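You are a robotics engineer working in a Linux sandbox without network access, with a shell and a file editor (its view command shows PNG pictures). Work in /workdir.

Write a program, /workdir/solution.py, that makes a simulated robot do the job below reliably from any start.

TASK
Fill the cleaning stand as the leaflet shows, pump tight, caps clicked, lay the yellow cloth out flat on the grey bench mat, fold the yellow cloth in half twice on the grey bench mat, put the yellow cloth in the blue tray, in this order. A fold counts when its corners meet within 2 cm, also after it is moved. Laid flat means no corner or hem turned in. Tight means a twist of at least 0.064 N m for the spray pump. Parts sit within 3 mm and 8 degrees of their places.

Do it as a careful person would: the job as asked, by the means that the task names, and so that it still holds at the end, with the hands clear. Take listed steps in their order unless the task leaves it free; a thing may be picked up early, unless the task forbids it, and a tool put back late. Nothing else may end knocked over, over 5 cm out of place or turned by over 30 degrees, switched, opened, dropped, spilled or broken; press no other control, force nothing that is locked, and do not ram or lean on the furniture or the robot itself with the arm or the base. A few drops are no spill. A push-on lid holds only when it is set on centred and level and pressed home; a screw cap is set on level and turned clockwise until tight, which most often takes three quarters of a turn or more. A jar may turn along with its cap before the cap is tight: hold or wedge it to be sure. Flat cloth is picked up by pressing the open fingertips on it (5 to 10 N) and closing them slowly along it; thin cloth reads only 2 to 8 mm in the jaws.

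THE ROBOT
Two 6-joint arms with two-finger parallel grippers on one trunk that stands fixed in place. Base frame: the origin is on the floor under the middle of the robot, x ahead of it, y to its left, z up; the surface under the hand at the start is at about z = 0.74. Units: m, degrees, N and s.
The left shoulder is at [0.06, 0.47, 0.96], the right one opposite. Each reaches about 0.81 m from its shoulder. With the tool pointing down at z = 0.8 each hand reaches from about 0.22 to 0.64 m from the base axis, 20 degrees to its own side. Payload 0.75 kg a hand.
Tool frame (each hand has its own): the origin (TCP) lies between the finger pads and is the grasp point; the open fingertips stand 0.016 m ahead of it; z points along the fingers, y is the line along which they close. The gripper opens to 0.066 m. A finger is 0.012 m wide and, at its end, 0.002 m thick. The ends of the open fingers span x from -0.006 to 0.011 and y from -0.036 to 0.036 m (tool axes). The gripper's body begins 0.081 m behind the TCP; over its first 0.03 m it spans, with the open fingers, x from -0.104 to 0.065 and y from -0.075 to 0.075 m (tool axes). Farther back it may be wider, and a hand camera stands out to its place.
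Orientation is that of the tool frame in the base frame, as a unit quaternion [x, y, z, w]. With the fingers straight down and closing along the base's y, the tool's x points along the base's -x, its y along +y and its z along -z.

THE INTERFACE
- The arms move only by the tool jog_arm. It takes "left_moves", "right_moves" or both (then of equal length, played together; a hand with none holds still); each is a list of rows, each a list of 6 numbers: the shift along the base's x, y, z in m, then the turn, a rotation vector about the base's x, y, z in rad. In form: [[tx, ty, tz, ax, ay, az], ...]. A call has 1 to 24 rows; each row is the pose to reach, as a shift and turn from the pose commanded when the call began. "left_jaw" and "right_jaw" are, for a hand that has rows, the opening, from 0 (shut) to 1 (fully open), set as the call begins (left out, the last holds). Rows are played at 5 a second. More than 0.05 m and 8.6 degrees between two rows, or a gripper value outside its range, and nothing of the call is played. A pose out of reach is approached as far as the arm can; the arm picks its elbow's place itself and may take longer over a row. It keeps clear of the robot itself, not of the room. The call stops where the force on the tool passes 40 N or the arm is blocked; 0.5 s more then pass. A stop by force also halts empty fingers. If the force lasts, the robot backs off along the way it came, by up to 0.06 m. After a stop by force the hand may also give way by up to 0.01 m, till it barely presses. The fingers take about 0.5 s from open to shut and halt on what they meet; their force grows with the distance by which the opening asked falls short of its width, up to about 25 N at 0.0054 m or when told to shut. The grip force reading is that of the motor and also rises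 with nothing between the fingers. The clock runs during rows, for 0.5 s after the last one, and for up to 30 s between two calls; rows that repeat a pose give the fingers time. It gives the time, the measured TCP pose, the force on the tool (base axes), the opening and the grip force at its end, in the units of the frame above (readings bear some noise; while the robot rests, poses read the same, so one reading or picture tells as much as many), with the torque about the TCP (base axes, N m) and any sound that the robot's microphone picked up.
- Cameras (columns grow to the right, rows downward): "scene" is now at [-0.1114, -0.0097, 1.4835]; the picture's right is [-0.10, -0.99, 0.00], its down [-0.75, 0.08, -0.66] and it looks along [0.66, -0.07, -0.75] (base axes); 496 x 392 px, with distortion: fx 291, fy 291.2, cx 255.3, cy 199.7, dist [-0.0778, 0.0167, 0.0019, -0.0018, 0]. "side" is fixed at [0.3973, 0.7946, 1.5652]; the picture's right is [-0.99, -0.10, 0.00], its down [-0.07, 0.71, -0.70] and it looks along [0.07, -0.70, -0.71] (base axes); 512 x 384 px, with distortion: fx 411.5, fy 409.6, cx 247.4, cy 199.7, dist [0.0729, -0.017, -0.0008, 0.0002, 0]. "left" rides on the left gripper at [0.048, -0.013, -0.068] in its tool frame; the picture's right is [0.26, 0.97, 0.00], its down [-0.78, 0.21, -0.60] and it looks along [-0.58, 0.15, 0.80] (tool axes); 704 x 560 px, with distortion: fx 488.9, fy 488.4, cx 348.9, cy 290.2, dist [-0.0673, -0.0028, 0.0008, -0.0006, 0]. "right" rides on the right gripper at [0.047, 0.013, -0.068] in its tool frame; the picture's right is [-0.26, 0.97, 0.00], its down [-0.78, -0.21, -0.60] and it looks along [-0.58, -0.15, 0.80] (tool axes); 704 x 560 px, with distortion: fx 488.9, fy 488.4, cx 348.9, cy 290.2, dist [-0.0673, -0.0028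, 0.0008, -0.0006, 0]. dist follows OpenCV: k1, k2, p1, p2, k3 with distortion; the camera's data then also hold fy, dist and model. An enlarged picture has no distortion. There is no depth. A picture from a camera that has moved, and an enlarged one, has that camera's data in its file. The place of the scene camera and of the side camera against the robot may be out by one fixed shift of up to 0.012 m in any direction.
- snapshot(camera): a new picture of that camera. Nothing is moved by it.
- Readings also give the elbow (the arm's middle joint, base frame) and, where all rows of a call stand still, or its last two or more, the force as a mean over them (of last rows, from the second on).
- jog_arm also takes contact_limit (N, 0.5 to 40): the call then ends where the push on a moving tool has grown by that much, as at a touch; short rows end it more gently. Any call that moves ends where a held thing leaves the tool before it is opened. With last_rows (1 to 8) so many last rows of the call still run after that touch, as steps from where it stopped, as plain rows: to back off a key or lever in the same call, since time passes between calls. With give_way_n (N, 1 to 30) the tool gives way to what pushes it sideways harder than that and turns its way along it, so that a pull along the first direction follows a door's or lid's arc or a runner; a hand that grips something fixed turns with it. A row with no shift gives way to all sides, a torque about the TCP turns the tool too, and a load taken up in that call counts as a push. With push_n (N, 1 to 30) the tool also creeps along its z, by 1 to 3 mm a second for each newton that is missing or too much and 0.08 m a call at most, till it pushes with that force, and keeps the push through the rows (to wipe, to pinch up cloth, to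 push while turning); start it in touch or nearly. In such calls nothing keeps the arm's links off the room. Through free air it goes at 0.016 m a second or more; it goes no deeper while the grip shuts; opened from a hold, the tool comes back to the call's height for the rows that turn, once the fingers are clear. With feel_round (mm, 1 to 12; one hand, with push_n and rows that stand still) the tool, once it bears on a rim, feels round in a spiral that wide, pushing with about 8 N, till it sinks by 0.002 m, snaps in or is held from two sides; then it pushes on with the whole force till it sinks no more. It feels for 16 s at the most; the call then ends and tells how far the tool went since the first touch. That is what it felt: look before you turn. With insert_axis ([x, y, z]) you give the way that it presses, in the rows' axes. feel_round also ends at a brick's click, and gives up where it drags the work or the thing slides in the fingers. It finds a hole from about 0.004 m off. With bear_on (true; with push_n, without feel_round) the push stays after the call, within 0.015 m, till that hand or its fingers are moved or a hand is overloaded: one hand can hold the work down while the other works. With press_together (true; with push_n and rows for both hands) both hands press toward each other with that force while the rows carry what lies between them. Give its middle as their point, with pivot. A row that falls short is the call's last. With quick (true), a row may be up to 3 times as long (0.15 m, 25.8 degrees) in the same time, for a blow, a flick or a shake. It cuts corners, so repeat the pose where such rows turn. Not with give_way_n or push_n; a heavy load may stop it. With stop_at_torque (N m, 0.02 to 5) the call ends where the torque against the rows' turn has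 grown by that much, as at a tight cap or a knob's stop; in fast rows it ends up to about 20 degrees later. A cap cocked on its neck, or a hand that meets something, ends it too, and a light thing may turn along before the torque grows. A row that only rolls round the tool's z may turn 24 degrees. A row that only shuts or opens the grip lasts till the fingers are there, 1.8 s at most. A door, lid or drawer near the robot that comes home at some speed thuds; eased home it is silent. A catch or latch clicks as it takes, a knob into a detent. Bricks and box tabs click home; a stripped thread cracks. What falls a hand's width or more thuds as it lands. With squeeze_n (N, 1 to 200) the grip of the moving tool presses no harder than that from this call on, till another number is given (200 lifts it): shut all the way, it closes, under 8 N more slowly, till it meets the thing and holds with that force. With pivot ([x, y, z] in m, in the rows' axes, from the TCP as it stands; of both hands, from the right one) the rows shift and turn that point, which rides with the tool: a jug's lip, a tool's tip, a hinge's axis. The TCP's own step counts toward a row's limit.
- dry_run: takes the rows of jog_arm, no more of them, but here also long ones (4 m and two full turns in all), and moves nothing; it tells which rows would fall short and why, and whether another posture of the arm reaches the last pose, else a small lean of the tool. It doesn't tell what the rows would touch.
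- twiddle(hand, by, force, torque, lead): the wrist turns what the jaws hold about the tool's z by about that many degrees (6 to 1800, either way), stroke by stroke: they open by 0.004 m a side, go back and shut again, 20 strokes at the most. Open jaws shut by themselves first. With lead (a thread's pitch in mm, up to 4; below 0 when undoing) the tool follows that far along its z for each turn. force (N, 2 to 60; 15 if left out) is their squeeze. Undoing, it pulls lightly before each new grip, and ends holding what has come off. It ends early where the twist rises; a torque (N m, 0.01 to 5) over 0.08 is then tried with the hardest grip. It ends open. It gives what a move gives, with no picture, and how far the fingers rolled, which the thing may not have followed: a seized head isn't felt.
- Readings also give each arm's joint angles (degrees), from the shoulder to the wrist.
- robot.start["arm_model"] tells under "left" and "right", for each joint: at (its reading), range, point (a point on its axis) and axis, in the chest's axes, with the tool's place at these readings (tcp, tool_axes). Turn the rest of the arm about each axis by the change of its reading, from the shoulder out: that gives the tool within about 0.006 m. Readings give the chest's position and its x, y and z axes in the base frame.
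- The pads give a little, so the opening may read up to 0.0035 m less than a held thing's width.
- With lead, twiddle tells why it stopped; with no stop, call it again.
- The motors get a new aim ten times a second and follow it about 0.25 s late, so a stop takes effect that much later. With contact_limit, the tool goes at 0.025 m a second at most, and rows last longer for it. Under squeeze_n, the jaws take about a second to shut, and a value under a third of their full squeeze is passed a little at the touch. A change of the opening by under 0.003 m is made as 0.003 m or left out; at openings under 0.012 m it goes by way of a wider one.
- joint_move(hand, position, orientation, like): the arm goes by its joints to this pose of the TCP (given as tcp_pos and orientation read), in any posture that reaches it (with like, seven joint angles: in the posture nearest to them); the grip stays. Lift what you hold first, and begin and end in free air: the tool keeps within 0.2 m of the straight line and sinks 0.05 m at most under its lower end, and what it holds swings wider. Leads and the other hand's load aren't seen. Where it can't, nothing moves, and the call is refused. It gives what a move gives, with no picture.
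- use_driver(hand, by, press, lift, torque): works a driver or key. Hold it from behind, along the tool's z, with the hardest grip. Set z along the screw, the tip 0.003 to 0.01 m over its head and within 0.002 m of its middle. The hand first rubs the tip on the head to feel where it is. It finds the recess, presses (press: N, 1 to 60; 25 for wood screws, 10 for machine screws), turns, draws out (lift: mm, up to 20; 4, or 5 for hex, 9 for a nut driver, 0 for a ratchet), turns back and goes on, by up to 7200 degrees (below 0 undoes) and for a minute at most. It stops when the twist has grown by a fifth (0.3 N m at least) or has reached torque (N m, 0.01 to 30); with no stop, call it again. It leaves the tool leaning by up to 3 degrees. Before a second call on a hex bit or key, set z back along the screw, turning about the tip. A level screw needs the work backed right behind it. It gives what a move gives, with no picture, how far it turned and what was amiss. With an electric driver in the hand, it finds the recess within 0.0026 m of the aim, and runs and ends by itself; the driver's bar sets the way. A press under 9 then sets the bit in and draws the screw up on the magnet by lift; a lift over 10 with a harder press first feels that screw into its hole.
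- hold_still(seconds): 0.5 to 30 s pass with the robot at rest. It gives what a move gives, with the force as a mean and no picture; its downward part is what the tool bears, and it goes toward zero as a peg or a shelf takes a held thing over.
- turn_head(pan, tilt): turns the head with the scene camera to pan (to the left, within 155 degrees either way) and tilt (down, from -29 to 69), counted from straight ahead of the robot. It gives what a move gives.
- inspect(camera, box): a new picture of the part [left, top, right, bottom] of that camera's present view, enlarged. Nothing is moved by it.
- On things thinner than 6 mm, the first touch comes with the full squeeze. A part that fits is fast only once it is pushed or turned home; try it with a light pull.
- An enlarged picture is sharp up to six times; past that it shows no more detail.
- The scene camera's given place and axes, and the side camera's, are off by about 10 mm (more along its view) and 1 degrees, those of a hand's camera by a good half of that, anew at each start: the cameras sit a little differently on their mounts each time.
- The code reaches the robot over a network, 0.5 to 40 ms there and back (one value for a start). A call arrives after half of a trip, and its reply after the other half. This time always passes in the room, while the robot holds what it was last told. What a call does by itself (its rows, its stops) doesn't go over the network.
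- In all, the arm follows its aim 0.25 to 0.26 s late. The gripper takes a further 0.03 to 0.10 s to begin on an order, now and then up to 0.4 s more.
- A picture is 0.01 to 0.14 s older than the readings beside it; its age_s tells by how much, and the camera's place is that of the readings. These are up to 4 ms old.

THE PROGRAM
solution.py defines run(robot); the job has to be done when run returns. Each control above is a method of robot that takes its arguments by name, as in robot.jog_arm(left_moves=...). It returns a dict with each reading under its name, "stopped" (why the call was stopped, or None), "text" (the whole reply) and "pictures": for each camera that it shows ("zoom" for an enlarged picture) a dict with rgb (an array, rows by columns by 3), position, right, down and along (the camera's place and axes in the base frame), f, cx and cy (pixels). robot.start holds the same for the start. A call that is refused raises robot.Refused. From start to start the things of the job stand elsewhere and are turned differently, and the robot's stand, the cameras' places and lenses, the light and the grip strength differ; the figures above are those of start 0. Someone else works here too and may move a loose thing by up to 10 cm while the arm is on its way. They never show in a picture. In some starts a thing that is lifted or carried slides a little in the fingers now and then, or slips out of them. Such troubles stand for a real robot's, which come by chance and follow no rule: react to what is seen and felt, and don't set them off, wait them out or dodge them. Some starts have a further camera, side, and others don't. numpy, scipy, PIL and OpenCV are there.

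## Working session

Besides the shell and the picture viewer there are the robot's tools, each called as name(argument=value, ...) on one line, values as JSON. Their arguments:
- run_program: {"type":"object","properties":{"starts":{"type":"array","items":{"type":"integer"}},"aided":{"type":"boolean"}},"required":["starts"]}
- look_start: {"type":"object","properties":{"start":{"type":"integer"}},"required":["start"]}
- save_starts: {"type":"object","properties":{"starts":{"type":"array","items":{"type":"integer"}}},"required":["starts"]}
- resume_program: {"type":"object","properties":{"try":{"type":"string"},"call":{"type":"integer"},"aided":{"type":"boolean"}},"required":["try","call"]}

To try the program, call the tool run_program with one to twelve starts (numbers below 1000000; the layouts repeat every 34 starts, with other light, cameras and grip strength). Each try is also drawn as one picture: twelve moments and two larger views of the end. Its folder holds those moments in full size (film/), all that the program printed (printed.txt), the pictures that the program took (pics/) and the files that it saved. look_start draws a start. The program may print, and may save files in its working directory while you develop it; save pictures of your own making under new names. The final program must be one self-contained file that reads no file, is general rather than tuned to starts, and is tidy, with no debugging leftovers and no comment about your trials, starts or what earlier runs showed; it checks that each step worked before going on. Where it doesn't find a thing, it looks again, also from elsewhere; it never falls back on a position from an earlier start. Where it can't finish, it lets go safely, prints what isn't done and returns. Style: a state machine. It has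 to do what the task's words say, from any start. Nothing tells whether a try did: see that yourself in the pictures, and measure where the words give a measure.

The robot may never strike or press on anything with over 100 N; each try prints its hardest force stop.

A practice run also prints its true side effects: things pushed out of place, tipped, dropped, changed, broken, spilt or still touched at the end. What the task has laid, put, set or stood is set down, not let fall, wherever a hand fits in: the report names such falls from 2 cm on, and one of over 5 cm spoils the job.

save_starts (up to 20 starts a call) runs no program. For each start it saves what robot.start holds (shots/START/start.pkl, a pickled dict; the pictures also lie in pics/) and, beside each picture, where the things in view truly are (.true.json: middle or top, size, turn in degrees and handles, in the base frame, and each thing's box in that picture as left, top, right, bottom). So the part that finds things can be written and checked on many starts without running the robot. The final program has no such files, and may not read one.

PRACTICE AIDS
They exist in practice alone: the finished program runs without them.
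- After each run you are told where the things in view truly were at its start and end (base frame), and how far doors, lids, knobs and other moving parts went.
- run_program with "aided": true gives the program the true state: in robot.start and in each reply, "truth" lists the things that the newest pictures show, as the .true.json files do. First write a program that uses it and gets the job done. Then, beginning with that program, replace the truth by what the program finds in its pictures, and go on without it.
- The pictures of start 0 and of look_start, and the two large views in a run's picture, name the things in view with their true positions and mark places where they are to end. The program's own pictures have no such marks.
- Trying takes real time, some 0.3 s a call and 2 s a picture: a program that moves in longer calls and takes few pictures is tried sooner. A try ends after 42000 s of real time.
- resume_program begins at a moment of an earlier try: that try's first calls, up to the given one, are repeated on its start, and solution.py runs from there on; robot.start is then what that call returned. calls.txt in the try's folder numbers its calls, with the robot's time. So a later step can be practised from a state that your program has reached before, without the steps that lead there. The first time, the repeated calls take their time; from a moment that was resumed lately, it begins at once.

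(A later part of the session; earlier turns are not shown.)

```bash
cd /workdir; cat parts/p75_stand.py
```

```text
# ---------------------------------------------------------------- filling the stand

CLICK_FORCES = range(9, 76, 6)
COLLAR_GRIP, COLLAR_SQUEEZE = (0.0645, 0.014, 0.002), 16
STROKE_STEP, TURN_BETWEEN_LOOKS = 8 * DEG, 300 * DEG
THREAD_TRAVEL, BOTTLE_PLAY = 0.0035, 0.006
TIGHT_TWIST, STUCK_STROKES = 0.14, 2  # the twist as the wrist reads it, with its own friction
NUDGES = np.array([[0, 0, 0]] * 3 + [[1, 1, 0], [-1, -1, 0], [1, -1, 0], [-1, 1, 0]]) * 1.4 * MM


class Fitter(Mover):
    """Picks the parts up and mounts them."""

    def __init__(self, bench):
        super().__init__(bench)
        self.hand, self.load, self.origin, self.sighted = "left", None, None, None
        self.wedge, self.thread_started, self.stuck = 9, False, 0.0

    @property
    def arm(self):
        return self.cell.arms[self.hand]

    def use(self, hand):
        self.park(set(HANDS) - {hand})
        self.hand = hand

    def glide(self, *legs):
        """Go straight from pose to pose; each leg is a pose and the length of the rows that lead to it."""
        starts = [self.arm.pose] + [pose for pose, _ in legs]
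        self.cell.follow({self.hand: [pose for start, (end, step) in zip(starts, legs)
                                      for pose in straight(self.hand, start, end, step)]})

    def steer(self, pose, step):
        """Go on to a pose from where the hand truly is; the joints keep the lead that they have."""
        lead = self.arm.aim - inverse(self.hand, self.arm.pose)
        aims = [inverse(self.hand, near) + lead for near in straight(self.hand, self.arm.pose, pose, step)]
        if stopped := self.cell.play({self.hand: aims}):
            raise Trouble("the move was stopped: " + stopped)
        return self.arm.pose.p - pose.p

    def plan(self, name):
        """The next transfer of a part, and whether it leads to the part's seat."""
        start, end = self.bench.things[name].pose, Pose(self.bench.seat(name).p, np.eye(3))
        direct = self.planner.transfer(name, start, end, entry_of(name))
        if direct and direct.cost < 90:
            return direct, True
        relay = self.planner.relay(name, start, end, entry_of(name))
        if not direct and not relay:
            raise Trouble(f"no grip on the {name} is within reach")
        return (relay, False) if relay and (not direct or relay.cost < direct.cost) else (direct, True)

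    def hover_over(self, grip, tool, gap):
        """Go near a part with open fingers, and look whether and exactly where it is; returns the tool pose to suit."""
        name = grip.name
        thing = self.bench.things[name]
        before = thing.pose
        self.travel({self.hand: tool * HOVER}, grip.opening(gap))
        views, others = [self.cell.view(self.hand)], self.bench.others(name)
        self.bench.glimpses = views
        found, seated = Thing(thing.shape, before), self.bench.is_by_seat(name)
        edges = fit_edges(found, views, wobble(1.5 * MM, 1.5 * MM, 2 * DEG), others) if seated else home_in(found, views, others)
        if seated and edges < 0.55:
            found, edges = self.bench.on_seat(name, self.bench.seat(name), views)
        note("  hover", name, edges, before.offset_to(found.pose)[:3] * 1e3)
        if edges < (0.35 if seated else 0.52):
            self.bench.forget(name)
            raise Trouble(f"the {name} is not where it was")
        thing.pose = found.pose
        tool = (found.pose * before.inverse() * tool if is_lying(thing)
                else tool.shifted(found.point(grip.height) - before.world(UP * grip.height)))
        self.check_room(name, tool, -0.002)
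        return tool

    def check_room(self, name, tool, least):
        base = [MOUNTS[name][0]] if MOUNTS[name][0] in PARTS else []
        if self.bench.arm_room(self.hand, tool, self.arm.width, [name] + base) < least:
            raise Trouble(f"the {name} needs another grip")

    def reach_round(self, grip, tool):
        """Bring the open fingers round a part."""
        self.glide((tool.toward(tool * HOVER, 0.25), 0.025), (tool, 0.008))
        note("  at", self.arm.pose.offset_to(tool)[:3] * 1e3)
        if length(self.arm.pose.p - tool.p) > 0.007:
            raise Trouble(f"the fingers did not get round the {grip.name}")

    def close_on(self, grip, squeeze):
        opening, self.cell.heard, self.bench.glimpses = self.arm.width, "", []
        self.cell.grip({self.hand: 0}, 2, squeeze_n=squeeze)
        note("  width", self.arm.width * 1e3, grip.width * 1e3)
        if not 0.65 * grip.width < self.arm.width < grip.width + 0.004:
            self.let_go(opening)
            self.bench.glimpses = [self.cell.view(self.hand)]
            self.bench.forget(grip.name)
            raise Trouble(f"the fingers did not close on the {grip.name}")

    def pick(self, transfer):
        grip = transfer.grip
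        self.use(transfer.hand)
        self.reach_round(grip, self.hover_over(grip, transfer.pick.tool, transfer.pick.gap))
        self.close_on(grip, grip.part.squeeze)
        part = self.bench.things.pop(grip.name)
        axis = self.arm.pose.R.T @ part.pose.R[:, 2] * [1, 0, 1]
        middle = self.arm.pose.local(part.point(grip.height)) * [1, 0, 1]
        grip.held = Pose(middle - unit(axis) * grip.height, turn_between(grip.held.R[:, 2], axis) @ grip.held.R)
        self.load, self.origin = grip, part.pose
        self.glide((self.arm.pose.shifted(UP * 0.03), 0.012))
        self.check_hold()

    def has_lost_load(self):
        return self.arm.width < self.load.width * (0.78 if "left the tool" in self.cell.heard else 0.4)

    def check_hold(self):
        if self.has_lost_load():
            raise Trouble(f"the {self.load.name} has slipped out of the fingers")

    def carry(self, goal):
        self.travel({self.hand: goal}, load=self.load)
        self.check_hold()

    def let_go(self, width):
        """Open the fingers and draw them back."""
        self.cell.grip({self.hand: width}, squeeze_n=200)
        self.load = None
        clear = self.arm.pose * HOVER
        self.glide((self.arm.pose.toward(clear, 0.3), 0.01), (clear, 0.025))
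        if not self.arm.anchored:
            self.cell.anchor(self.hand, clear)

    def set_down(self, tool, place):
        """Put the load down at a place on the bench, with the tool about at that pose."""
        grip = self.load
        self.carry(tool.shifted(UP * 0.028))
        self.refit_load([self.cell.view(self.hand)])
        self.glide((self.tool_for(place).shifted(-UP * 0.002), 0.007))
        self.let_go(grip.opening(0.012))
        self.bench.things[grip.name] = Thing(grip.part.shape, place)
        if home_in(self.bench.things[grip.name], [self.cell.view(self.hand)], self.bench.others(grip.name)) < 0.45:
            self.bench.forget(grip.name)
            raise Trouble(f"the {grip.name} did not stay where it was put")

    def put_back(self):
        """Put the load down where it was taken, or else on a free spot; if that has failed before, right below the hand."""
        grip, origin, self.origin = self.load, self.origin, None
        if self.has_lost_load():
            self.let_go(grip.opening(0.012))
            self.bench.glimpses = [self.cell.view(self.hand)]
            return
        for place in [origin] + self.planner.free_places(grip.name) if origin else []:
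            stance = self.planner.stance(self.hand, grip, place, LEAVING_GAPS, 0.03)
            if stance.tool:
                return self.set_down(stance.tool, place)
        drop = (self.arm.pose * grip.held).world(grip.part.skin)[:, 2].min() - TABLE
        path = straight(self.hand, self.arm.pose, self.arm.pose.shifted(-UP * drop), 0.007)
        self.cell.play({self.hand: self.arm.aims_along(path)}, contact_limit=20)
        self.let_go(grip.opening(0.012))

    def tool_for(self, place):
        """The tool pose, turned as little as may be, that holds the load's axis on that of the place."""
        held, tool = self.load.held, self.arm.pose
        R = turn_between(tool.R @ held.R[:, 2], place.R[:, 2]) @ tool.R
        return Pose(place.p - R @ held.p, R)

    def refit_load(self, views):
        """Find how the part sits in the fingers now."""
        grip, held, tool, others = self.load, self.load.held, self.arm.pose, self.bench.others()
        thing, pivot = Thing(grip.part.held_shape, tool * held), tool.R @ held.R[:, 2] * grip.height
        x, y, z = tool.R.T
        freedom = twists([x * 1.5 * MM, y * 0.5 * MM, z * 1.5 * MM], [y * 2.5 * DEG, x * 0.7 * DEG, z * 0.7 * DEG], pivot)
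        edges = fit_edges(thing, views, freedom, others)
        if edges < 0.6:
            other = Thing(thing.shape, tool * held)
            for step in (2.0, 1.0):
                steps = np.arange(-6, 7)[:, None] * step
                take_best(other, views, grid_of(twists(steps * x * MM), twists(steps * z * MM),
                                                twists(turns=steps * y * 2 * DEG, about=pivot)), others, step * MM)
            edges, thing = max((edges, thing), (fit_edges(other, views, freedom, others) - 0.03, other), key=lambda pair: pair[0])
        note("  in hand", edges, (tool.inverse() * thing.pose).p * 1e3 - held.p * 1e3,
             angle_between(thing.pose.R[:, 2], tool.R @ held.R[:, 2]) / DEG)
        if edges > 0.42:
            grip.held = tool.inverse() * thing.pose

    def range_load(self, hand_view, head_view):
        """The hand's camera tells poorly how far off the load's foot is; the head's camera may tell it better."""
        tool, others = self.arm.pose, self.bench.others()
        first, second = (Thing(self.load.part.held_shape, tool * self.load.held) for _ in range(2))
        ray = unit(first.pose.p - hand_view.pose.p)
        side = unit(np.cross(ray, first.pose.p - head_view.pose.p))
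        steps = np.arange(-5, 6)[:, None] * MM
        take_best(second, [head_view], grid_of(twists(steps * 0.8 * ray), twists(steps * 0.5 * side)), others)
        shares = [fit_edges(thing, [head_view], twists([ray * slack, side * slack / 2]), others, (1.2, 0.9))
                  for thing, slack in ((first, 0.1 * MM), (second, 1.5 * MM))]
        note("  ranged", np.round(shares, 2), (second.pose.p - first.pose.p) * 1e3)
        if shares[1] > max(0.55, shares[0] + 0.12):
            self.load.held = tool.inverse() * second.pose

    def sight_seat(self):
        """Look at the held part and its seat together; returns the seat as the hand's camera has it."""
        bench, name = self.bench, self.load.name
        base_name = MOUNTS[name][0]
        base = bench.things[base_name]
        rim = seat_of(name, base).p + UP * entry_of(name)
        views = [self.cell.view(self.hand), self.cell.view("scene", rim + UP * 0.02, 0.07)]
        others = bench.others(base_name) + [Thing(PARTS[name].shape, self.arm.pose * self.load.held)]
        if base_name != "stand":
            note("  base", fit_edges(base, views, wobble(0.7 * MM, 0.5 * MM, 1 * DEG), others))
        near = Thing(base.shape, base.pose)
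        near_edges = fit_edges(near, views[:1], twists(np.diag([1.5, 1.5, 0.5]) * MM), others)
        far = Thing(base.shape, near.pose)
        far_edges = fit_edges(far, views[1:], twists(views[1].pose.R.T[:2] * 2 * MM), others)
        note("  sight", near_edges, far_edges, (near.pose.p - base.pose.p) * 1e3, (far.pose.p - near.pose.p) * 1e3)
        if base_name == "stand" and max(near_edges, far_edges) < 0.4:
            raise Trouble("the stand is not where it was")
        if not self.sighted or min(near_edges, far_edges) > 0.6:
            self.sighted = seat_of(name, near), near.pose.p - far.pose.p
        seat, head_error = self.sighted
        views[1].pose = views[1].pose.shifted(head_error)
        self.refit_load(views)
        self.range_load(*views)
        return seat

    def insert(self):
        """Lower the load into its seat; where it lands on the rim, lift it, look and try again.

        A part that lands on the rim tips toward the hole and takes the hand along, which shows the way.
        """
        entry, hint = entry_of(self.load.name), np.zeros(3)
        self.cell.heard, self.sighted = "", None
        for nudge in NUDGES:
            seat, width = self.sight_seat(), self.arm.width
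            goal = self.tool_for(Pose(seat.p + nudge + hint, np.eye(3)))
            self.check_room(self.load.name, goal, -0.005)
            self.glide((goal.shifted(UP * (entry + 0.013)), 0.006))
            note("  above", goal.shifted(UP * (entry + 0.013)).offset_to(self.arm.pose)[:3] * 1e3)
            for above in (0.008, 0.005, 0.004, 0.004):
                off = self.steer(goal.shifted(UP * (entry + above)), 0.004)
                note("  steered", off * 1e3)
                if length(off[:2]) < 0.8 * MM:
                    break
            off = self.steer(goal.shifted(UP * max(entry - 0.0075, 0.003)), 0.004)
            note("  caught", off * 1e3)
            if length(off[:2]) > 2 * MM:
                hint += unit(at_height(off, 0)) * 1.2 * MM
            if off[2] < 1.7 * MM and length(off[:2]) < 2.8 * MM:
                off = self.steer(goal.shifted(at_height(off, -0.0025)), 0.005)
                note("  in", off * 1e3, (self.arm.width - width) * 1e3)
                if off[2] < 0.0075 and self.arm.width > width - 0.002:
                    return seat
            self.glide((goal.shifted(UP * (entry + 0.022)), 0.008))
            self.check_hold()
        raise Trouble(f"the {self.load.name} does not go into its place")

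    def press_home(self, name):
        """Press on the cap with the shut fingertips, harder and harder, till it clicks; returns whether it did."""
        cap, R = self.bench.things[name], self.arm.pose.R
        tips = np.concatenate(finger_pieces(0)[:2]) @ R.T
        weights = np.exp((tips[:, 2].min() - tips[:, 2]) / (0.7 * MM))
        touch = Pose(cap.point(cap.shape.height) - weights @ tips / weights.sum(), R)
        self.travel({self.hand: touch.shifted(UP * 0.025)}, 0)
        self.cell.heard = ""
        self.glide((touch.shifted(UP * 0.008), 0.008), (touch.shifted(-UP * 0.001), 0.003))
        rest = self.arm.aim
        for force in CLICK_FORCES:
            if "snap" not in self.cell.heard and self.arm.anchored and self.arm.force[2] < 33:
                self.cell.play({self.hand: [rest + self.arm.pushing(-UP * force)] * 2})
                note("  press", force, (self.arm.pose.p - touch.p) * 1e3, self.arm.force)
        self.glide((self.arm.pose.shifted(UP * 0.02), 0.008))
        self.let_go(0.04)
        return "snap" in self.cell.heard

    def check_mount(self, name, seat):
        """Look whether the part sits in its place; if it leans or stands proud there, note how."""
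        thing, edges = self.bench.on_seat(name, seat, [self.cell.view(self.hand)])
        note("  mounted", name, edges, (thing.pose.p - seat.p) * 1e3, angle_between(thing.pose.R[:, 2], UP) / DEG)
        if edges < 0.4:
            self.bench.forget(name)
            raise Trouble(f"the {name} is not in its place")
        self.bench.things[name] = thing
        if not sits_right(name, thing, seat):
            self.bench.mounted.discard(name)
            raise Trouble(f"the {name} does not sit right")
        if name in HOLES:
            thing.pose.p[2] = seat.p[2]
        self.bench.mounted.add(name)

    def screwing_stroke(self):
        """A grip on the pump's collar from above, and the longest clockwise run of tool poses that is clear."""
        pump, best = self.bench.things["spray pump"], (0, None, None)
        for lean, bend in itertools.product((0, 8, 16, 24), (24, 16)):
            handicap = lean / 2 + 24 - bend
            if best[0] + handicap < 30:
                grip = Grip("spray pump", lean * DEG, *COLLAR_GRIP)
                tools = [Pose(pump.point(grip.height) - UP * grip.height, rot_z(-yaw)) * grip.held.inverse()
                         for yaw in np.arange(0, 2 * np.pi, STROKE_STEP)]
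                clear = [all(within_reach("left", pose, bend * DEG) and self.bench.arm_room(
                    "left", pose, grip.opening(0.014), ["spray pump", "spray bottle"]) > 0.003
                    for pose in (tool, tool * HOVER)) for tool in tools]
                for fits, run in itertools.groupby(zip(clear * 2, tools * 2), key=lambda pair: pair[0]):
                    run = [tool for _, tool in run]
                    if fits and len(run) > 7 and (len(run) - handicap > best[0] or not best[1]):
                        best = len(run) - handicap, grip, run
        if not best[1]:
            raise Trouble("the hand has no room to turn the pump")
        return best[1:]

    def wedging(self, aim):
        """How the wrist has to be led aside for one finger to jam the bottle in its hole."""
        side = unit(at_height(forward(self.hand, aim).R[:, 1], 0))
        wrist = jacobian(self.hand, aim)[:3, 3:5]
        lead = np.linalg.lstsq(wrist, side * BOTTLE_PLAY, rcond=None)[0] + COMPLIANCE[3:5] * (self.wedge * side @ wrist)
        return np.r_[0, 0, 0, lead, 0]

    def twist(self, tools):
        """Turn the held pump through these poses till it sticks; returns how many it went through.

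        To start the thread, the pump is pressed down, and at first not wedged.
        """
        arm, starting, done, stiff, free = self.arm, not self.thread_started, 0, 0, False
        plain = np.array(arm.aims_along([tool.shifted(-UP * 0.002 * starting) for tool in tools]))
        plain += arm.pushing(-UP * 4) * starting
        aims = [aim + self.wedging(aim) * (ramp(k, 6, 12) if starting else 1) for k, aim in enumerate(plain)]
        self.thread_started = True
        while done < len(aims) and stiff < 2:
            rows = aims[done:done + (2 if stiff else 3 if self.stuck else 5)]
            stopped = self.cell.play({self.hand: rows})
            if stopped or arm.width < 0.018:
                self.wedge *= 0.75 if stopped and "force" in stopped else 1
                self.stuck += stiff - 0.5 * (free and stiff)
                self.shake_off()
                raise Trouble("the pump has slipped in the fingers")
            done += len(rows)
            twist = -arm.torque @ forward(self.hand, arm.q).R[:, 2]
            note("  twisted", done, "%.2f" % twist, tools[done - 1].offset_to(arm.pose)[:3] * 1e3, arm.force, arm.width)
            probe("twist")
            stiff = stiff + 1 if twist > TIGHT_TWIST else 0
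            free = free or done > 3 and not stiff
        self.stuck = max(self.stuck + (stiff == 2) - 0.5 * free, 0)
        self.cell.play({self.hand: [plain[done - 1]]})
        return done

    def shake_off(self):
        """Open the fingers as wide as there is room, for the collar may cling to a fingertip."""
        roomy = [width for width in (0.044, 0.048, 0.054)
                 if self.bench.arm_room(self.hand, self.arm.pose, width, ["spray pump", "spray bottle"]) > 0.001]
        self.cell.grip({self.hand: max(roomy, default=0.04)}, 2, squeeze_n=200)

    def tighten(self):
        """Screw the pump on till stroke after stroke sticks, or it is time to look at it; returns whether they did.

        A stroke that sticks only after some way counts half: the pump may just have come home, or the bottle has turned along.
        """
        self.use("left")
        grip, tools = self.screwing_stroke()
        first = self.hover_over(grip, tools[0], 0.014)
        tools = [tool.shifted(first.p - tools[0].p) for tool in tools]
        turned = 0
        while True:
            self.reach_round(grip, tools[0])
            self.close_on(grip, COLLAR_SQUEEZE)
            done = self.twist(tools)
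            self.shake_off()
            turned += done * STROKE_STEP
            if self.stuck >= STUCK_STROKES or turned > TURN_BETWEEN_LOOKS * (1 + self.stuck):
                self.let_go(grip.opening(0.014))
                return self.stuck >= STUCK_STROKES
            self.cell.grip({self.hand: grip.opening(0.014)})
            self.cell.follow({self.hand: [tool.toward(tool * HOVER, 0.2) for tool in tools[done - 1::-1]]})

    def screwed_down(self):
        """How far the pump has gone down the bottle's neck."""
        seat = self.bench.seat("spray pump")
        self.check_mount("spray pump", seat)
        return seat.p[2] - self.bench.things["spray pump"].pose.p[2]
```

```bash
cd /workdir; cat parts/p90_job.py; cat dev/e9.py; cat dev/e_common.py; cat dev/e_probe.py; cat dev/mk.py
```

```text
# ---------------------------------------------------------------- the state machine

STEPS = [("mount", "spray bottle"), ("mount", "spray pump"), ("tighten", "spray pump"), ("mount", "blue cap"),
         ("click", "blue cap"), ("mount", "dust brush"), ("mount", "swab tube"), ("mount", "green cap"),
         ("click", "green cap"), ("mount", "dust blower")]
CLOTH_STEPS = ["lay the cloth out flat", "fold the cloth", "fold the cloth again", "put the cloth in the tray"]
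MOST_TRIES = {"survey": 3, "mount": 11, "tighten": 14, "click": 3, "spread": 24, "fold": 10, "stow": 5, "recover": 40}


def folds_shown(outline):
    """How many neat folds the cloth has by its outline, or None if it has no neat shape."""
    quad = outline.quad()
    sides, fill = sides_of(quad), outline.area / area_of(quad)
    note("  SHAPE", sides * 1e3, length(quad[:2] - quad[2:]) * 1e3, "fill %.3f area %.3f" % (fill, outline.area / 0.09),
         [round(c.quality, 1) for c in outline.corners])
    short, long = sides[::2], sides[1::2]
    square = all(corner_near([outline], point, unit(quad.mean(0) - point), 0.012, 0.5) is not None for point in quad)
    if square and outline.area > 0.93 * CLOTH_SIDE ** 2 and sides.min() > 0.281 and sides.max() < 0.32:
        return 0
    if fill > 0.9 and long.min() > 0.27 and long.max() < 0.325 and short.min() > 0.12 and short.max() < 0.175:
        return 1
    if fill > 0.88 and sides.min() > 0.115 and sides.max() < 0.185:
        return 2
    return None


class Job:
    """Each state does one thing, checks it and returns the next state; any trouble leads to recover."""

    def __init__(self, robot):
        self.cell = Cell(robot)
        self.bench = Bench(self.cell)
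        self.fitter, self.folder = Fitter(self.bench), Folder(self.bench)
        self.tries, self.fastened = Counter(), set()
        self.name, self.transfer, self.outline = None, None, None
        self.searches, self.folds_made, self.cloth_done = 0, 0, 0
        self.resume = self.survey

    def run(self):
        state = self.survey
        while state:
            try:
                note("STATE", state.__name__, self.name)
                state = state()
            except Trouble as trouble:
                note(f"Trouble in {state.__name__}: {trouble}.")
                state = self.recover if self.may_try("recover") else self.finish

    def may_try(self, action, name=None):
        self.tries[action, name] += 1
        return self.tries[action, name] <= MOST_TRIES[action]

    def is_done(self, action, name):
        return name in (self.bench.mounted if action == "mount" else self.fastened)

    def survey(self):
        if not self.may_try("survey"):
            return self.finish
        for hand in HANDS:
            self.cell.anchor(hand, PARKED[hand])
        self.bench.survey()
        probe("survey")
        self.resume = self.choose
        return self.choose

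    def choose(self):
        """The first step at the stand that is still to be done and may still be tried."""
        self.fastened &= self.bench.mounted
        for action, name in STEPS:
            ready = self.bench.has_seat(name) if action == "mount" else name in self.bench.mounted
            if ready and not self.is_done(action, name) and self.may_try(action, name):
                self.name = name
                return {"mount": self.fetch, "tighten": self.tighten, "click": self.click}[action]
        return self.review_stand

    def review_stand(self):
        """Go on to the cloth if, with the hands out of the way, all that was mounted still shows in its place."""
        mounted = set(self.bench.mounted)
        self.fitter.park()
        self.bench.refresh()
        if self.bench.mounted == mounted:
            self.resume = self.judge_cloth
        return self.resume

    def fetch(self):
        """Pick the part up; if that hand cannot mount it so, put it where it can be taken better."""
        fitter, bench = self.fitter, self.bench
        if self.name not in bench.things or self.tries["mount", self.name] % 4 == 0:
            return self.search
        self.transfer, direct = fitter.plan(self.name)
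        between = self.transfer.place.tool * self.transfer.grip.held
        fitter.pick(self.transfer)
        if direct:
            return self.mount
        fitter.set_down(self.transfer.place.tool, between)
        return self.choose

    def search(self):
        """Look for a missing part with the hands' cameras, over another stretch of the mat each time."""
        self.fitter.park()
        self.bench.forget(self.name)
        self.searches += 1
        self.bench.refresh(self.bench.look_round(self.bench.mat_point(0.26, (0.65, 0.2, 0.45, 0.1)[self.searches % 4])))
        if self.name not in self.bench.things:
            raise Trouble(f"the {self.name} is not in sight")
        return self.choose

    def mount(self):
        fitter, name = self.fitter, self.name
        fitter.carry(self.transfer.place.tool.shifted(UP * (entry_of(name) + 0.025)))
        seat = fitter.insert()
        fitter.let_go(self.transfer.grip.opening(0.009))
        fitter.check_mount(name, seat)
        probe("mounted", name)
        if name.endswith("cap") and "snap" in self.cell.heard:
            self.fastened.add(name)
        return self.choose

    def tighten(self):
        fitter = self.fitter
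        stuck, down = fitter.tighten(), fitter.screwed_down()
        note("  screwed", stuck, down * 1e3)
        probe("mounted", self.name)
        if stuck and down > THREAD_TRAVEL:
            self.fastened.add(self.name)
        elif stuck:
            fitter.stuck = 1.0
        return self.choose

    def click(self):
        fitter, name = self.fitter, self.name
        clicked = fitter.press_home(name)
        fitter.check_mount(name, self.bench.seat(name))
        probe("mounted", name)
        if clicked:
            self.fastened.add(name)
        return self.choose

    def judge_cloth(self):
        """Look how far the cloth has got; only folds that were made from the flat count."""
        self.outline = self.folder.look(2 ** self.folds_made)
        probe("judge")
        folds = folds_shown(self.outline)
        overhangs = not cell_values(self.bench.mat, self.outline.points + AHEAD * 0.012).all()
        if folds is None or folds > self.folds_made or folds == 0 and overhangs and self.tries["spread", None] < 10:
            self.cloth_done = self.folds_made = 0
            return self.spread if self.may_try("spread") else self.finish
        self.cloth_done = folds + 1
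        if folds < 2:
            return self.fold if self.may_try("fold") else self.finish
        if np.abs(self.bench.things["tray"].pose.local(self.outline.points)[:, :2]).max() < 0.107:
            self.cloth_done = len(CLOTH_STEPS)
            return self.finish
        return self.stow if self.may_try("stow") else self.finish

    def spread(self):
        if self.bench.things["tray"].distance(self.outline.points).min() < 0.02:
            self.bench.find_again("tray")
        self.folder.open_up(self.outline, boldness=min(0.15 * (self.tries["spread", None] - 1), 1.0))
        return self.judge_cloth

    def fold(self):
        """Make the next fold; a cloth that lies where it cannot be folded is laid out anew."""
        folder, quad = self.folder, self.outline.quad()
        try:
            plan = (folder.plan_first_fold if self.cloth_done == 1 else folder.plan_second_fold)(quad)
        except Trouble as trouble:
            note("  no plan", trouble)
            return self.spread
        self.folds_made = self.cloth_done
        folder.fold(quad, *plan)
        return self.judge_cloth

    def stow(self):
        self.bench.find_again("tray")
        self.folder.stow(self.outline)
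        return self.judge_cloth

    def let_go_safely(self):
        self.folder.put_down()
        if self.fitter.load:
            self.fitter.put_back()
        for hand in HANDS:
            self.fitter.withdraw(hand)

    def recover(self):
        """Empty the hands, take them out of the way, and look where things are now."""
        self.let_go_safely()
        if self.resume == self.choose:
            self.bench.refresh()
        return self.resume

    def finish(self):
        try:
            self.let_go_safely()
        except Trouble as trouble:
            note(f"The hands are not clear: {trouble}.")
        left = [f"{action} the {name}" for action, name in STEPS if not self.is_done(action, name)]
        left += CLOTH_STEPS[self.cloth_done:]
        note("Not done: " + ", ".join(left) + "." if left else "The job is done.")


def run(robot):
    Job(robot).run()
exec(open('/workdir/dev/e_common.py').read())
exec(open('/workdir/dev/e_probe.py').read())
def exp(robot):
    global JOB
    JOB=Job(robot)
    may=JOB.may_try; JOB.may_try=lambda a,n=None: may(a,n) and (TAP.t<650 or a in('fold','stow') and TAP.t<800)
    JOB.run()
import os
S=int(os.getcwd().split('start')[-1])
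def rep(c,h,tag='',goal=None):
    a=c.arms[h]; m=(goal or a.pose).offset_to(a.pose)
    note(tag,'p',a.pose.p*1e3,'err',m[:3]*1e3,m[3:]/DEG,'lag',(a.aim-a.q)/DEG,'F',TAP.last.get(h+'_contact_force'),'T',TAP.last.get(h+'_wrist_torque'),'w',a.width)
def begin(robot):
    c=Cell(robot); b=Bench(c)
    for h in HANDS: c.anchor(h,PARKED[h])
    b.survey(); v=c.calibration.values
    note('cal',v[:6]/DEG,v[6:9]/MM,v[12:18]/DEG,v[18:21]/MM,v[24:27]/MM,v[27:]/DEG)
    pickle.dump(v,open('cal.pkl','wb')); save(b)
    for n,t in b.things.items():
        if n in robot.truth and n in PARTS: note('found',n,(t.point(t.shape.height/2)-robot.truth[n]['centre'])*1e3)
    note('missing',set(PARTS)-set(b.things))
    return c,b
def save(b):
    os.makedirs('state',exist_ok=True)
    pickle.dump(dict(things={n:(t.pose.p,t.pose.R) for n,t in b.things.items()},mounted=b.mounted,mat=b.mat,heap=b.heap,cal=b.cell.calibration.values),open('state/%04d.pkl'%TAP.n,'wb'))
def shape_of(n): return PARTS[n].shape if n in PARTS else FIXTURES[n][0] if n in FIXTURES else POST if n=='post' else LEAFLET
def restore(b,f):
    d=pickle.load(open(f,'rb')); b.things={n:Thing(shape_of(n),Pose(*v)) for n,v in d['things'].items()}; b.mounted=d['mounted']; b.mat=d['mat']; b.heap=d['heap']
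    if b.cell: b.cell.calibration.values[:]=d['cal']
def tru(n):
    t=TAP.truth.get(n); return t and (t['centre'],t['tilt'],t['yaw'],t['foot_top_z'])
def cloth_truth(tag):
    t=TAP.truth.get('yellow cloth')
    if not t: return
    C=np.array(t['own_corners']); D=length(C[:,None]-C[None])
    note('  TRUE',tag,'open',t['lies_open'],'top',t['top_z'],(C*1e3).ravel().round().astype(int),'d01 12 23 30 02 13',(D[[0,1,2,3,0,1],[1,2,3,0,2,3]]*1e3).round().astype(int))
def probe(tag,name=None):
    c,b=JOB.cell,JOB.bench
    if tag=='survey':
        v=c.calibration.values; pickle.dump(v,open('cal.pkl','wb')); save(b)
        note('  found',[(n[-6:],((t.point(t.shape.height/2)-TAP.truth[n]['centre'])*1e3).round(1).tolist()) for n,t in b.things.items() if n in TAP.truth and n in PARTS],'missing',set(PARTS)-set(b.things))
    elif tag=='twist':
        T=TAP.last['left_wrist_torque']; a=c.arms['left']; lag=(a.aim-a.q)[5]/DEG
        c.view('scene',b.things['spray bottle'].point(0.06),0.07); p,bo=TAP.truth.get('spray pump'),TAP.truth.get('spray bottle')
        if p and bo: note('  TRUE twist Tz',T[2],'lag %.2f'%lag,'pump',p['yaw'],'bottle',bo['yaw'],'rel',(p['yaw']-bo['yaw']+180)%360-180,'z',p['centre'][2],bo['centre'][2],'tilt',p['tilt'],bo['tilt'])
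    elif tag=='mounted':
        save(b)
        if TAP.truth: note('  TRUE',name,tru(name),tru(MOUNTS[name][0]))
    else:
        F=JOB.folder; ev=dict(tag=tag,n=TAP.n,folds=JOB.folds_made,tips={h:(F.tip(h).p,F.tip(h).R) for h in HANDS},w={h:a.width for h,a in c.arms.items()})
        if tag=='folded': ev.update(ends=name[1],flap={h:(p.flap,p.beside) for h,p in name[0].items()})
        elif name is not None: ev['data']=np.array(name)
        if tag=='judge': save(b)
        elif tag=='released':
            for h in HANDS:
                if length(c.arms[h].pose.p-PARKED[h].p)>0.05: c.view(h)
        elif tag in ('folded','stack up','stack down','hang') and TAP.truth:
            tips=[a.pose.p for h,a in c.arms.items() if h in F.holding]
            pts=np.array(tips+[np.array(p) for p in TAP.truth['yellow cloth']['own_corners']]+[at_height(p,TABLE) for p in tips])
            c.view('scene',pts,0.05)
        t=TAP.truth.get('yellow cloth') if TAP.truth else None
        if t: ev['C']=np.array(t['own_corners'])
        if tag in ('judge','laid','hang','stack up','stack down'): cloth_truth(tag)
        pickle.dump(ev,open('events.pkl','ab'))
"""mk.py exp.py -> solution.py = parts + experiment (which defines exp(robot))"""
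import sys,build
src=build.source().replace('def run(robot)','def run_job(robot)')
src+='\n\nimport sys,traceback,pickle,time\nsys.path.insert(0,"/workdir/dev")\nfrom harness import Tap\ncv2.setNumThreads(1)\n'+open(sys.argv[1]).read()+'''
def run(robot):
    global note,TAP
    TAP=Tap(robot); note=TAP.note
    try: exp(TAP)
    except Exception: note(traceback.format_exc())
    TAP.end()
'''
open('/workdir/solution.py','w').write(src); compile(src,'solution.py','exec')
```

```bash
cd /workdir; cat parts/p65_bench.py; cat dev/harness.py
```

```text
# ---------------------------------------------------------------- the bench

PARKED = {"left": Pose([0.22, 0.56, 1.05], tool_down(0)), "right": Pose([0.24, -0.52, 1.05], tool_down(0))}
# Viewpoints round the stand: x from the stand, y, z and the hand's yaw in degrees.
VIEWPOINTS = {"left": [(-0.20, 0.46, 0.97, -50), (-0.30, 0.34, 1.03, -80), (-0.26, 0.17, 0.96, -5),
                       (-0.08, 0.10, 0.96, 60), (-0.07, 0.34, 0.99, -55)],
              "right": [(-0.07, -0.12, 0.96, 40), (-0.08, -0.12, 1.08, 120), (-0.07, -0.30, 0.96, 120),
                        (-0.23, -0.30, 1.02, 30), (-0.29, -0.14, 0.98, 70)]}
PLATFORM_EDGE = np.array([0.178, 0.862])  # x and z of the upper front edge of the robot's body
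IN_REACH = np.min([length((CELLS - SHOULDER[hand])[..., :2]) for hand in HANDS], 0) < 0.76


class Bench:
    """Where the things on the bench are, and how much room there is between them."""

    def __init__(self, cell):
        self.cell = cell
        self.things = {}
        self.mounted = set()
        self.glimpses = []  # pictures from a hand's camera that may show what has gone amiss
        self.mat = np.ones(CELLS.shape[:2], bool)
        self.heap = np.zeros(CELLS.shape[:2])

    def survey(self):
        """Look round the stand with all cameras, calibrate them, and find everything."""
        cell = self.cell
        cell.call("turn_head", pan=3, tilt=50)
        wide = cell.view("scene")
        guesses = likely_poses(FIXTURES["stand"][1], [wide], find_mat([wide]), 1)
        if not guesses:
            raise Trouble("the stand is not in sight")
        stand = guesses[0][1].p + UP * 0.03
        views = [cell.view("scene", stand + [-0.1, 0, 0], 0.27), cell.view("scene", stand + [0.1, -0.04, 0.08], 0.22)]
        views += self.look_round(stand)
        support = cell.calibration.solve(views)
        if any(sum(count >= 12 for view, count in zip(views, support) if view.camera == camera) < least
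               for camera, least in (("scene", 1), ("left", 3), ("right", 3))):
            raise Trouble("the cameras do not see enough of the same features")
        wide.pose = cell.calibration.camera_pose("scene", wide.basis)
        for view in views + [wide]:
            cell.hide_arms(view)
        self.mat = find_mat([wide])
        self.things = {"leaflet": find_leaflet(cell.calibration.landmarks, at_height(stand, TABLE), self.mat, wide)}
        views += self.overview()
        for name in list(FIXTURES) + list(PARTS):
            if not self.locate(name, views) and name in ("stand", "tray"):
                raise Trouble(f"the {name} is not in sight")

    def look_round(self, target):
        """Pictures of a place from both hands' cameras, taken from all sides."""
        cell, views = self.cell, []
        for spots in zip(*VIEWPOINTS.values()):
            cell.move_both({hand: looking_at(hand, [min(target[0], 0.62) + x, y, z], yaw * DEG, target + [0.02, 0, 0.02])
                            for hand, (x, y, z, yaw) in zip(VIEWPOINTS, spots)}, 0.045, dict.fromkeys(HANDS, JAW_SPAN))
            views += [cell.view(hand) for hand in HANDS]
        cell.move_both(PARKED, 0.045)
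        return views

    def mat_point(self, ahead, right):
        """The point of the mat that far from its near left corner."""
        cells = CELLS[self.mat]
        return np.array([cells[:, 0].min() + ahead, cells[:, 1].max() - right, TABLE])

    def overview(self):
        """Enlarged pictures of the whole mat; they also tell where the cloth lies."""
        views = [self.cell.view("scene", self.mat_point(0.21, right), 0.2) for right in (0.14, 0.44, 0.72)]
        self.mark_cloth(views)
        return views

    def mark_cloth(self, views):
        cloth = ndimage.binary_opening(votes(views, CELLS, 8, 0, "yellow") > 0.4)
        self.heap = np.minimum(0.006 * cloth + ndimage.distance_transform_edt(cloth) * CELL, 0.055)

    def open_cells(self, but, margin):
        """The cells on the mat and within a margin round it on which no other thing is known to stand."""
        allowed = ndimage.binary_dilation(self.mat, iterations=round(margin / CELL)) & IN_REACH
        for name, thing in self.things.items():
            if name == "leaflet":
                local = thing.pose.local(CELLS)
                allowed &= (local[..., 2] > 0) | (np.abs(local[..., 1]) > LEAFLET.size[1] / 2)
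            elif name != but and {name, but} - {"block", "post", "dust brush"}:
                allowed &= ~ndimage.binary_fill_holes(thing.distance(CELLS + UP * 0.011) < 0.004)
        return allowed

    def others(self, *but):
        return [thing for name, thing in self.things.items() if name not in but]

    def locate(self, name, views, margin=0.016):
        """Search the views for a thing, in each way that it may rest; returns whether it was found."""
        shape, *rests = FIXTURES[name] if name in FIXTURES else (PARTS[name].shape, *PARTS[name].rests)
        allowed, matches = self.open_cells(name, margin), []
        for rest in rests:
            colour, edges, thing = search(shape, rest, views, allowed, self.others(name, "post"))
            if colour > 0.2 and edges > 0.33 or name == "tray" and colour > 0.4:
                matches.append((edges * colour ** 0.3, thing))
                if edges > 0.6:
                    break
        if not matches:
            self.things.pop(name, None)
            return False
        thing = self.things[name] = max(matches, key=lambda match: match[0])[1]
        if name == "dust brush" and "block" in self.things and "post" not in self.things:
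            block = self.things["block"].pose.p
            self.things["post"] = Thing(POST, Pose(at_height(2 * block - thing.pose.p, TABLE), np.eye(3)))
        return True

    def find_again(self, name):
        """Search for a thing round its last place; where it is hidden or found about there, it counts as unmoved."""
        known = self.things[name]
        found = self.locate(name, [self.cell.view("scene", known.pose.p, 0.25)])
        if not found or length(self.things[name].pose.p - known.pose.p) < 0.008:
            self.things[name] = known

    def forget(self, name):
        self.things.pop(name, None)
        self.mounted.discard(name)
        for rider in [rider for rider in self.mounted if MOUNTS[rider][0] == name]:
            self.forget(rider)

    def on_seat(self, name, seat, more_views=()):
        """The part, as the cameras see it on or about its seat, and the share of its edges that show."""
        views = list(more_views) + [self.cell.view("scene", seat.p + UP * 0.04, 0.07)]
        thing, others, axis = Thing(PARTS[name].shape, seat), self.others(name), seat.R[:, 2]
        take_best(thing, views, twists(np.outer(np.arange(-8 if name == "spray pump" else -2, 9) * MM, axis)), others)
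        edges = fit_edges(thing, views, wobble(1 * MM, 1.5 * MM, 2.5 * DEG), others)
        if edges < 0.6:
            other, leans = Thing(thing.shape, seat), np.arange(-32, 33, 4)[:, None] * DEG
            take_best(other, views, grid_of(twists(np.outer(np.arange(0, 26, 3) * MM, axis)), *(
                twists(turns=leans * way, about=axis * entry_of(name)) for way in np.eye(3)[:2])), others, 2 * MM)
            rival = fit_edges(other, views, wobble(2 * MM, 2 * MM, 3 * DEG), others)
            if rival > edges + 0.08:
                thing, edges = other, rival
        colour = colour_share(name, thing, views, others)
        note("  on seat", name, edges, colour)
        return thing, edges if colour is None or colour > 0.15 else 0.0

    def seat(self, name):
        return seat_of(name, self.things[MOUNTS[name][0]])

    def has_seat(self, name):
        return MOUNTS[name][0] in self.mounted | {"stand"}

    def is_by_seat(self, name):
        thing = self.things[name]
        return self.has_seat(name) and not is_lying(thing) and length(thing.pose.p - self.seat(name).p) < 0.04

    def locate_on_seat(self, name, views):
        """Look whether a part is on its seat, be it ever so badly."""
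        if not self.has_seat(name):
            return False
        thing, edges = self.on_seat(name, self.seat(name))
        if edges < 0.58 or (colour_share(name, thing, views, self.others()) or 0) < 0.25:
            return False
        self.things[name] = thing
        if sits_right(name, thing, self.seat(name)):
            self.mounted.add(name)
        return True

    def refresh_fixtures(self, views):
        """Search for the stand and the block where they no longer show; what they bear goes along with them."""
        for name, riders in (("stand", self.mounted), ("block", {"post"})):
            known = self.things.get(name)
            if known and fit_edges(Thing(known.shape, known.pose), views, table_freedom(known, 2 * MM), self.others(name)) < 0.4:
                riders = {rider: self.things.pop(rider) for rider in riders & self.things.keys()}
                self.locate(name, views)
                move = self.things.setdefault(name, known).pose * known.pose.inverse()
                note("  fixture", name, known.pose.offset_to(self.things[name].pose) * 1e3)
                self.things.update({rider: Thing(thing.shape, move * thing.pose) for rider, thing in riders.items()})

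    def refresh(self, more_views=()):
        """Check that the things are where they were, and search for those that are not."""
        views, self.glimpses = self.overview() + self.glimpses + list(more_views), []
        self.refresh_fixtures(views)
        for name in PARTS:
            if name in self.things:
                thing, others = Thing(PARTS[name].shape, self.things[name].pose), self.others(name)
                share = colour_share(name, thing, views, others)
                if share is not None and share < 0.3 and fit_edges(thing, views, table_freedom(thing, 2 * MM), others) < 0.45:
                    note("  gone", name, share)
                    self.forget(name)
        for name in MOUNTS:
            if name not in self.things and not self.locate_on_seat(name, views):
                self.locate(name, views, 0.05 if len(views) > 3 else 0.016)

    def room(self, points, ignore=()):
        """How far each of the points keeps from the things and the robot's body."""
        heap = cell_values(self.heap, points) * ("cloth" not in ignore)
        room = np.where(heap > 0, np.maximum(points[:, 2] - TABLE - heap, 0.004), 1.0)
        room = np.minimum(room, length(np.maximum(points[:, ::2] - PLATFORM_EDGE, 0)))
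        for name, thing in self.things.items():
            if name not in ignore:
                room = np.minimum(room, thing.distance(points))
        return room

    def arm_room(self, hand, pose, width, ignore=()):
        """How far the arm keeps from everything; the fingers may come nearer than the rest, and reach the table."""
        points = arm_skin(hand, pose, width)
        fingers, rest = points[:len(FINGER_SKIN)], points[len(FINGER_SKIN):]
        rest = rest[(rest[:, 2] < TABLE + 0.18) | (self.things["leaflet"].distance(rest) < 0.05)]
        room = min(self.room(fingers, ignore).min(), 3 * (fingers[:, 2].min() - TABLE) + 0.008)
        return min(room, self.room(rest, ignore).min() - 0.006, rest[:, 2].min() - TABLE - 0.01) if len(rest) else room


"""Dev wrapper: logs calls and notes; used as solution.py's helper."""
import pickle,time,re,os,sys,traceback
import numpy as np
np.set_printoptions(precision=2,suppress=True,linewidth=220)
class Tap:
    def __init__(s,robot):
        s.r=robot; s.Refused=robot.Refused; s.start=robot.start; s.n=0; s.t=0; s.f=open('log.pkl','wb'); s.txt=open('notes.txt','w'); s.truth={}; s.t0=time.time(); s.npic=0; s.tag=''
        s.keep('start',{},robot.start)
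    def keep(s,name,k,r):
        for t in r.get('truth',[]): s.truth[t['name']]=t
        s.t=r.get('t',s.t); s.last=r
        e={a:b for a,b in r.items() if a!='pictures'}; e['pics']={c:{a:b for a,b in p.items() if a!='rgb'} for c,p in r['pictures'].items()}; e['n']=s.n; e['args']=k
        if name!='start':
            import cv2
            for c,p in r['pictures'].items():
                os.makedirs('img',exist_ok=True); cv2.imwrite('img/%04d.png'%s.n,p['rgb'][...,::-1],[cv2.IMWRITE_PNG_COMPRESSION,1])
        pickle.dump((name,e),s.f); s.f.flush()
        extra=[l for l in r.get('text','').split('\n') if not re.match(r"(t:|left[_ ]|right[_ ]|chest |head pan|taken|[\d.]+ times|truth)",l) and l.strip()]
        if name!='start' and (extra or r.get('stopped')): s.note('  <',name,r.get('stopped') or '','|',' / '.join(extra)[:300])
    def __getattr__(s,name):
        def f(**k):
            try: r=getattr(s.r,name)(**k)
            except s.Refused as e: s.note('  < REFUSED',name,e); raise
            s.n+=1; s.keep(name,k,r); return r
        return f
    def note(s,*w): print('[%d %.0fs]'%(s.n,s.t),*w,file=s.txt,flush=True)
    def end(s): s.note('END wall %.0f cpu %.0f'%(time.time()-s.t0,time.process_time()))
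def read_log(run):
    f=open(run+'/log.pkl','rb'); L=[]
    while True:
        try: L.append(pickle.load(f))
        except Exception: return L
```

```bash
cd /workdir; cat parts/p72_mover.py; cat dev/t_stat.py; cat dev/mock.py | head -80
```

```text
class Mover:
    """Takes the hands through free air."""

    def __init__(self, bench):
        self.bench, self.cell, self.planner = bench, bench.cell, Planner(bench)

    def travel(self, goals, width=None, load=None):
        """Go to a pose for each hand, on a clear route; load is the grip on a part that comes along."""
        arms, paths = self.cell.arms, {}
        for hand, goal in goals.items():
            legs = self.planner.route(hand, arms[hand].pose, goal, max(arms[hand].width, width or 0), load)
            paths[hand] = [pose for leg in legs for pose in leg + leg[-1:]][:-1]
        self.cell.follow(paths, None if width is None else dict.fromkeys(goals, width))
        for hand, goal in goals.items():
            if length(arms[hand].pose.p - goal.p) > 0.009:
                self.cell.anchor(hand, goal)
            if length(arms[hand].pose.p - goal.p) > 0.014:
                raise Trouble(f"the {hand} hand falls short")

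    def park(self, hands=HANDS):
        away = {hand: PARKED[hand] for hand in hands if length(self.cell.arms[hand].pose.p - PARKED[hand].p) > 0.03}
        if away:
            self.travel(away)

    def withdraw(self, hand):
        """Open the fingers and take the hand up and away, from wherever it has come to a stop."""
        arm = self.cell.arms[hand]
        if length(arm.pose.p - PARKED[hand].p) > 0.03:
            if arm.width < 0.055:
                self.cell.grip({hand: arm.width + 0.012}, 2, squeeze_n=200)
            back = arm.pose * HOVER
            rise = UP * max(0, TABLE + 0.15 - arm.pose.p[2])
            high = pulled_in(hand, back.shifted(rise + 0.03 * unit(at_height(PARKED[hand].p - back.p, 0))))
            self.cell.play({hand: arm.aims_along(straight(hand, arm.pose, back, 0.012) + straight(hand, back, high, 0.025))})
            self.cell.anchor(hand, high)
            try:
                self.park([hand])
            except Trouble:
                self.cell.anchor(hand, PARKED[hand])


import sys,re,glob,collections
import numpy as np
S=collections.defaultdict(list); Tr=collections.Counter(); N=0
for d in sorted(sum((glob.glob(f'/workdir/runs/{r}_start*') for r in sys.argv[1:]),[])):
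    L=open(d+'/notes.txt').read().replace('\n ',' ').split('\n'); name=None; seen=set(); cur=None; N+=1
    for l in L:
        m=re.match(r'\[(\d+) (\d+)s\] *(.*)',l)
        if not m: continue
        x=m.group(3)
        if x.startswith('STATE judge_cloth'): break
        if x.startswith('STATE mount'):
            name=x[12:]; cur=None
            if name not in seen: seen.add(name); cur=[d.split('/')[-1],[],'']; S[name].append(cur)
        elif x.startswith('STATE'): cur=None
        elif x.startswith('caught') and cur: cur[1].append(np.array(re.findall(r'[-\d.]+',x),float))
        elif x.startswith('Trouble'):
            Tr[x[11:]]+=1
            if cur: cur[2]=x[17:]
print(N,'runs')
for n,v in S.items():
    ok=[c for c in v if len(c[1])==1 and not c[2]]
    E=np.array([c[1][0] for c in ok])
    print(n,len(ok),'/',len(v),'err',E.mean(0).round(1),E.std(0).round(1),[(c[0][1:3]+':'+c[0][9:],len(c[1]),c[2][-14:]) for c in v if not(len(c[1])==1 and not c[2])])
for k,c in Tr.most_common(): print(c,k)
"""kinematic mock robot with a drawn cloth, to catch slips of the pen in the cloth code"""
from t_plan import *
import sys
class Mock:
    class Refused(Exception): pass
    def __init__(s):
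        L=read_log('/workdir/runs/013_start1'); s.pics={c:dict(p) for c,p in L[0][1]['pics'].items()}
        s.pics['scene']=[dict(e['pics']['scene']) for n,e in L if n=='snapshot' and 'scene' in e['pics']][0]
        s.size={'scene':(496,392),'left':(704,560),'right':(704,560)}
        s.cmd=dict(PARKED); s.w=dict.fromkeys(HANDS,0.066); s.poly=None; s.t=0; s.n=0; s.truth={}; s.cal=Calibration()
        s.start=s.reply(); s.start['pictures']={c:s.pic(c) for c in s.size}
    def q(s,h):
        q=inverse(h,s.cmd[h]); return q+Arm.give(type('A',(),{'hand':h}),q)[0]
    def reply(s,**k):
        r=dict(stopped=None,text='',pictures={},t=s.t); s.n+=1
        for h in HANDS:
            q=s.q(h); P=forward(h,q); sd=-1 if h=='left' else 1
            r.update({h+'_tcp_pos':P.p,h+'_orientation':Rotation.from_matrix(P.R).as_quat(),h+'_grip_width':s.w[h],h+'_contact_force':[0,0,0],h+'_wrist_torque':[0,0,0],
              h+'_joint angles':np.array([sd*q[0],q[1]-ELBOW_CRANK,0,q[2]+ELBOW_CRANK,sd*q[3],q[4],sd*q[5]])/DEG})
        r.update(k); return r
    def pic(s,c,box=None):
        p=dict(s.pics[c]); W,H=s.size[c]
        if box:
            k=W/(box[2]-box[0]); p.update(f=p['f']*k,fy=p['f']*k,cx=(p['cx']-box[0])*k,cy=(p['cy']-box[1])*k,dist=np.zeros(5))
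        p['rgb']=np.full((H,W,3),128,np.uint8); bs=given_pose(p) if c=='scene' else s.q(c); v=View(p,c,bs,s.cal.camera_pose(c,bs))
        if s.poly is not None:
            pts=np.concatenate([np.linspace(a,b,40) for a,b in zip(s.poly,np.roll(s.poly,-1,0))]); pts=pts[v.pose.local(pts)[:,2]>0.02]
            if len(pts)>2: cv2.fillPoly(p['rgb'],[np.rint(np.clip(v.project(pts),-3000,3000)).astype(np.int32)],(220,190,60))
        return p
    def snapshot(s,camera): return s.reply(pictures={camera:s.pic(camera)})
    def inspect(s,camera,box): return s.reply(pictures={'zoom':s.pic(camera,box)})
    def joint_move(s,hand,position,orientation,like): s.cmd[hand]=Pose(position,Rotation.from_quat(orientation).as_matrix()); s.t+=2; return s.reply()
    def jog_arm(s,**k):
        for h in HANDS:
            if h+'_moves' in k:
                M=np.array(k[h+'_moves']); P=s.cmd[h]; n=len(M); assert n<=24
                ps=[P]+[Pose(P.p+m[:3],turn(m[3:])@P.R) for m in M]
                for a,b in zip(ps,ps[1:]): d=a.offset_to(b); assert length(d[:3])<0.05 and length(d[3:])<8.6*DEG
                s.cmd[h]=ps[-1]
                if h+'_jaw' in k: s.w[h]=max(0.004,k[h+'_jaw']*0.066)
        s.t+=n/5+0.5; return s.reply()
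if __name__=='__main__':
    np.set_printoptions(precision=1,suppress=True,linewidth=200)
    s=int(sys.argv[1]); M=Mock(); J=Job(M); b,tr=layout(s)
    for n in MOUNTS: b.things[n].pose=seat_of(n,b.things[MOUNTS[n][0]])
    J.bench.things,J.bench.mat=b.things,b.mat; F=J.folder; pl=F.work_place()+UP*0.004; X,Y=AHEAD,LEFT
    sol.note=lambda *a:print('%.0f'%M.t,*a) if len(sys.argv)>2 or a[0][:7] in('  SHAPE','  ACTIO','  FOLD','STATE','Trouble') else 0
    def rect(x0,x1,y0,y1): M.poly=np.array([pl+X*x0+Y*y1,pl+X*x0+Y*y0,pl+X*x1+Y*y0,pl+X*x1+Y*y1])
    def probe(tag,*a):
        if tag=='taken' and J.folds_made==1: M.poly=F.strip_places()[0]+UP*0.006
        if tag=='folded' and J.folds_made==2: q=M.poly; M.poly=np.array([(q[0]+q[3])/2,(q[1]+q[2])/2,q[2],q[3]])-X*0.06
        if tag=='laid': rect(0,.297,-.148,.148)
        if tag=='stack down': M.poly=M.poly-M.poly.mean(0)+tr+UP*0.02
    sol.probe=probe; rect(0.05,0.2,-.14,.14)
    st=J.judge_cloth; k=0
    while st and k<12: print(st.__name__,'%.0f'%M.t,M.n,'cpu %.1f'%time.process_time()); st=st(); k+=1
```

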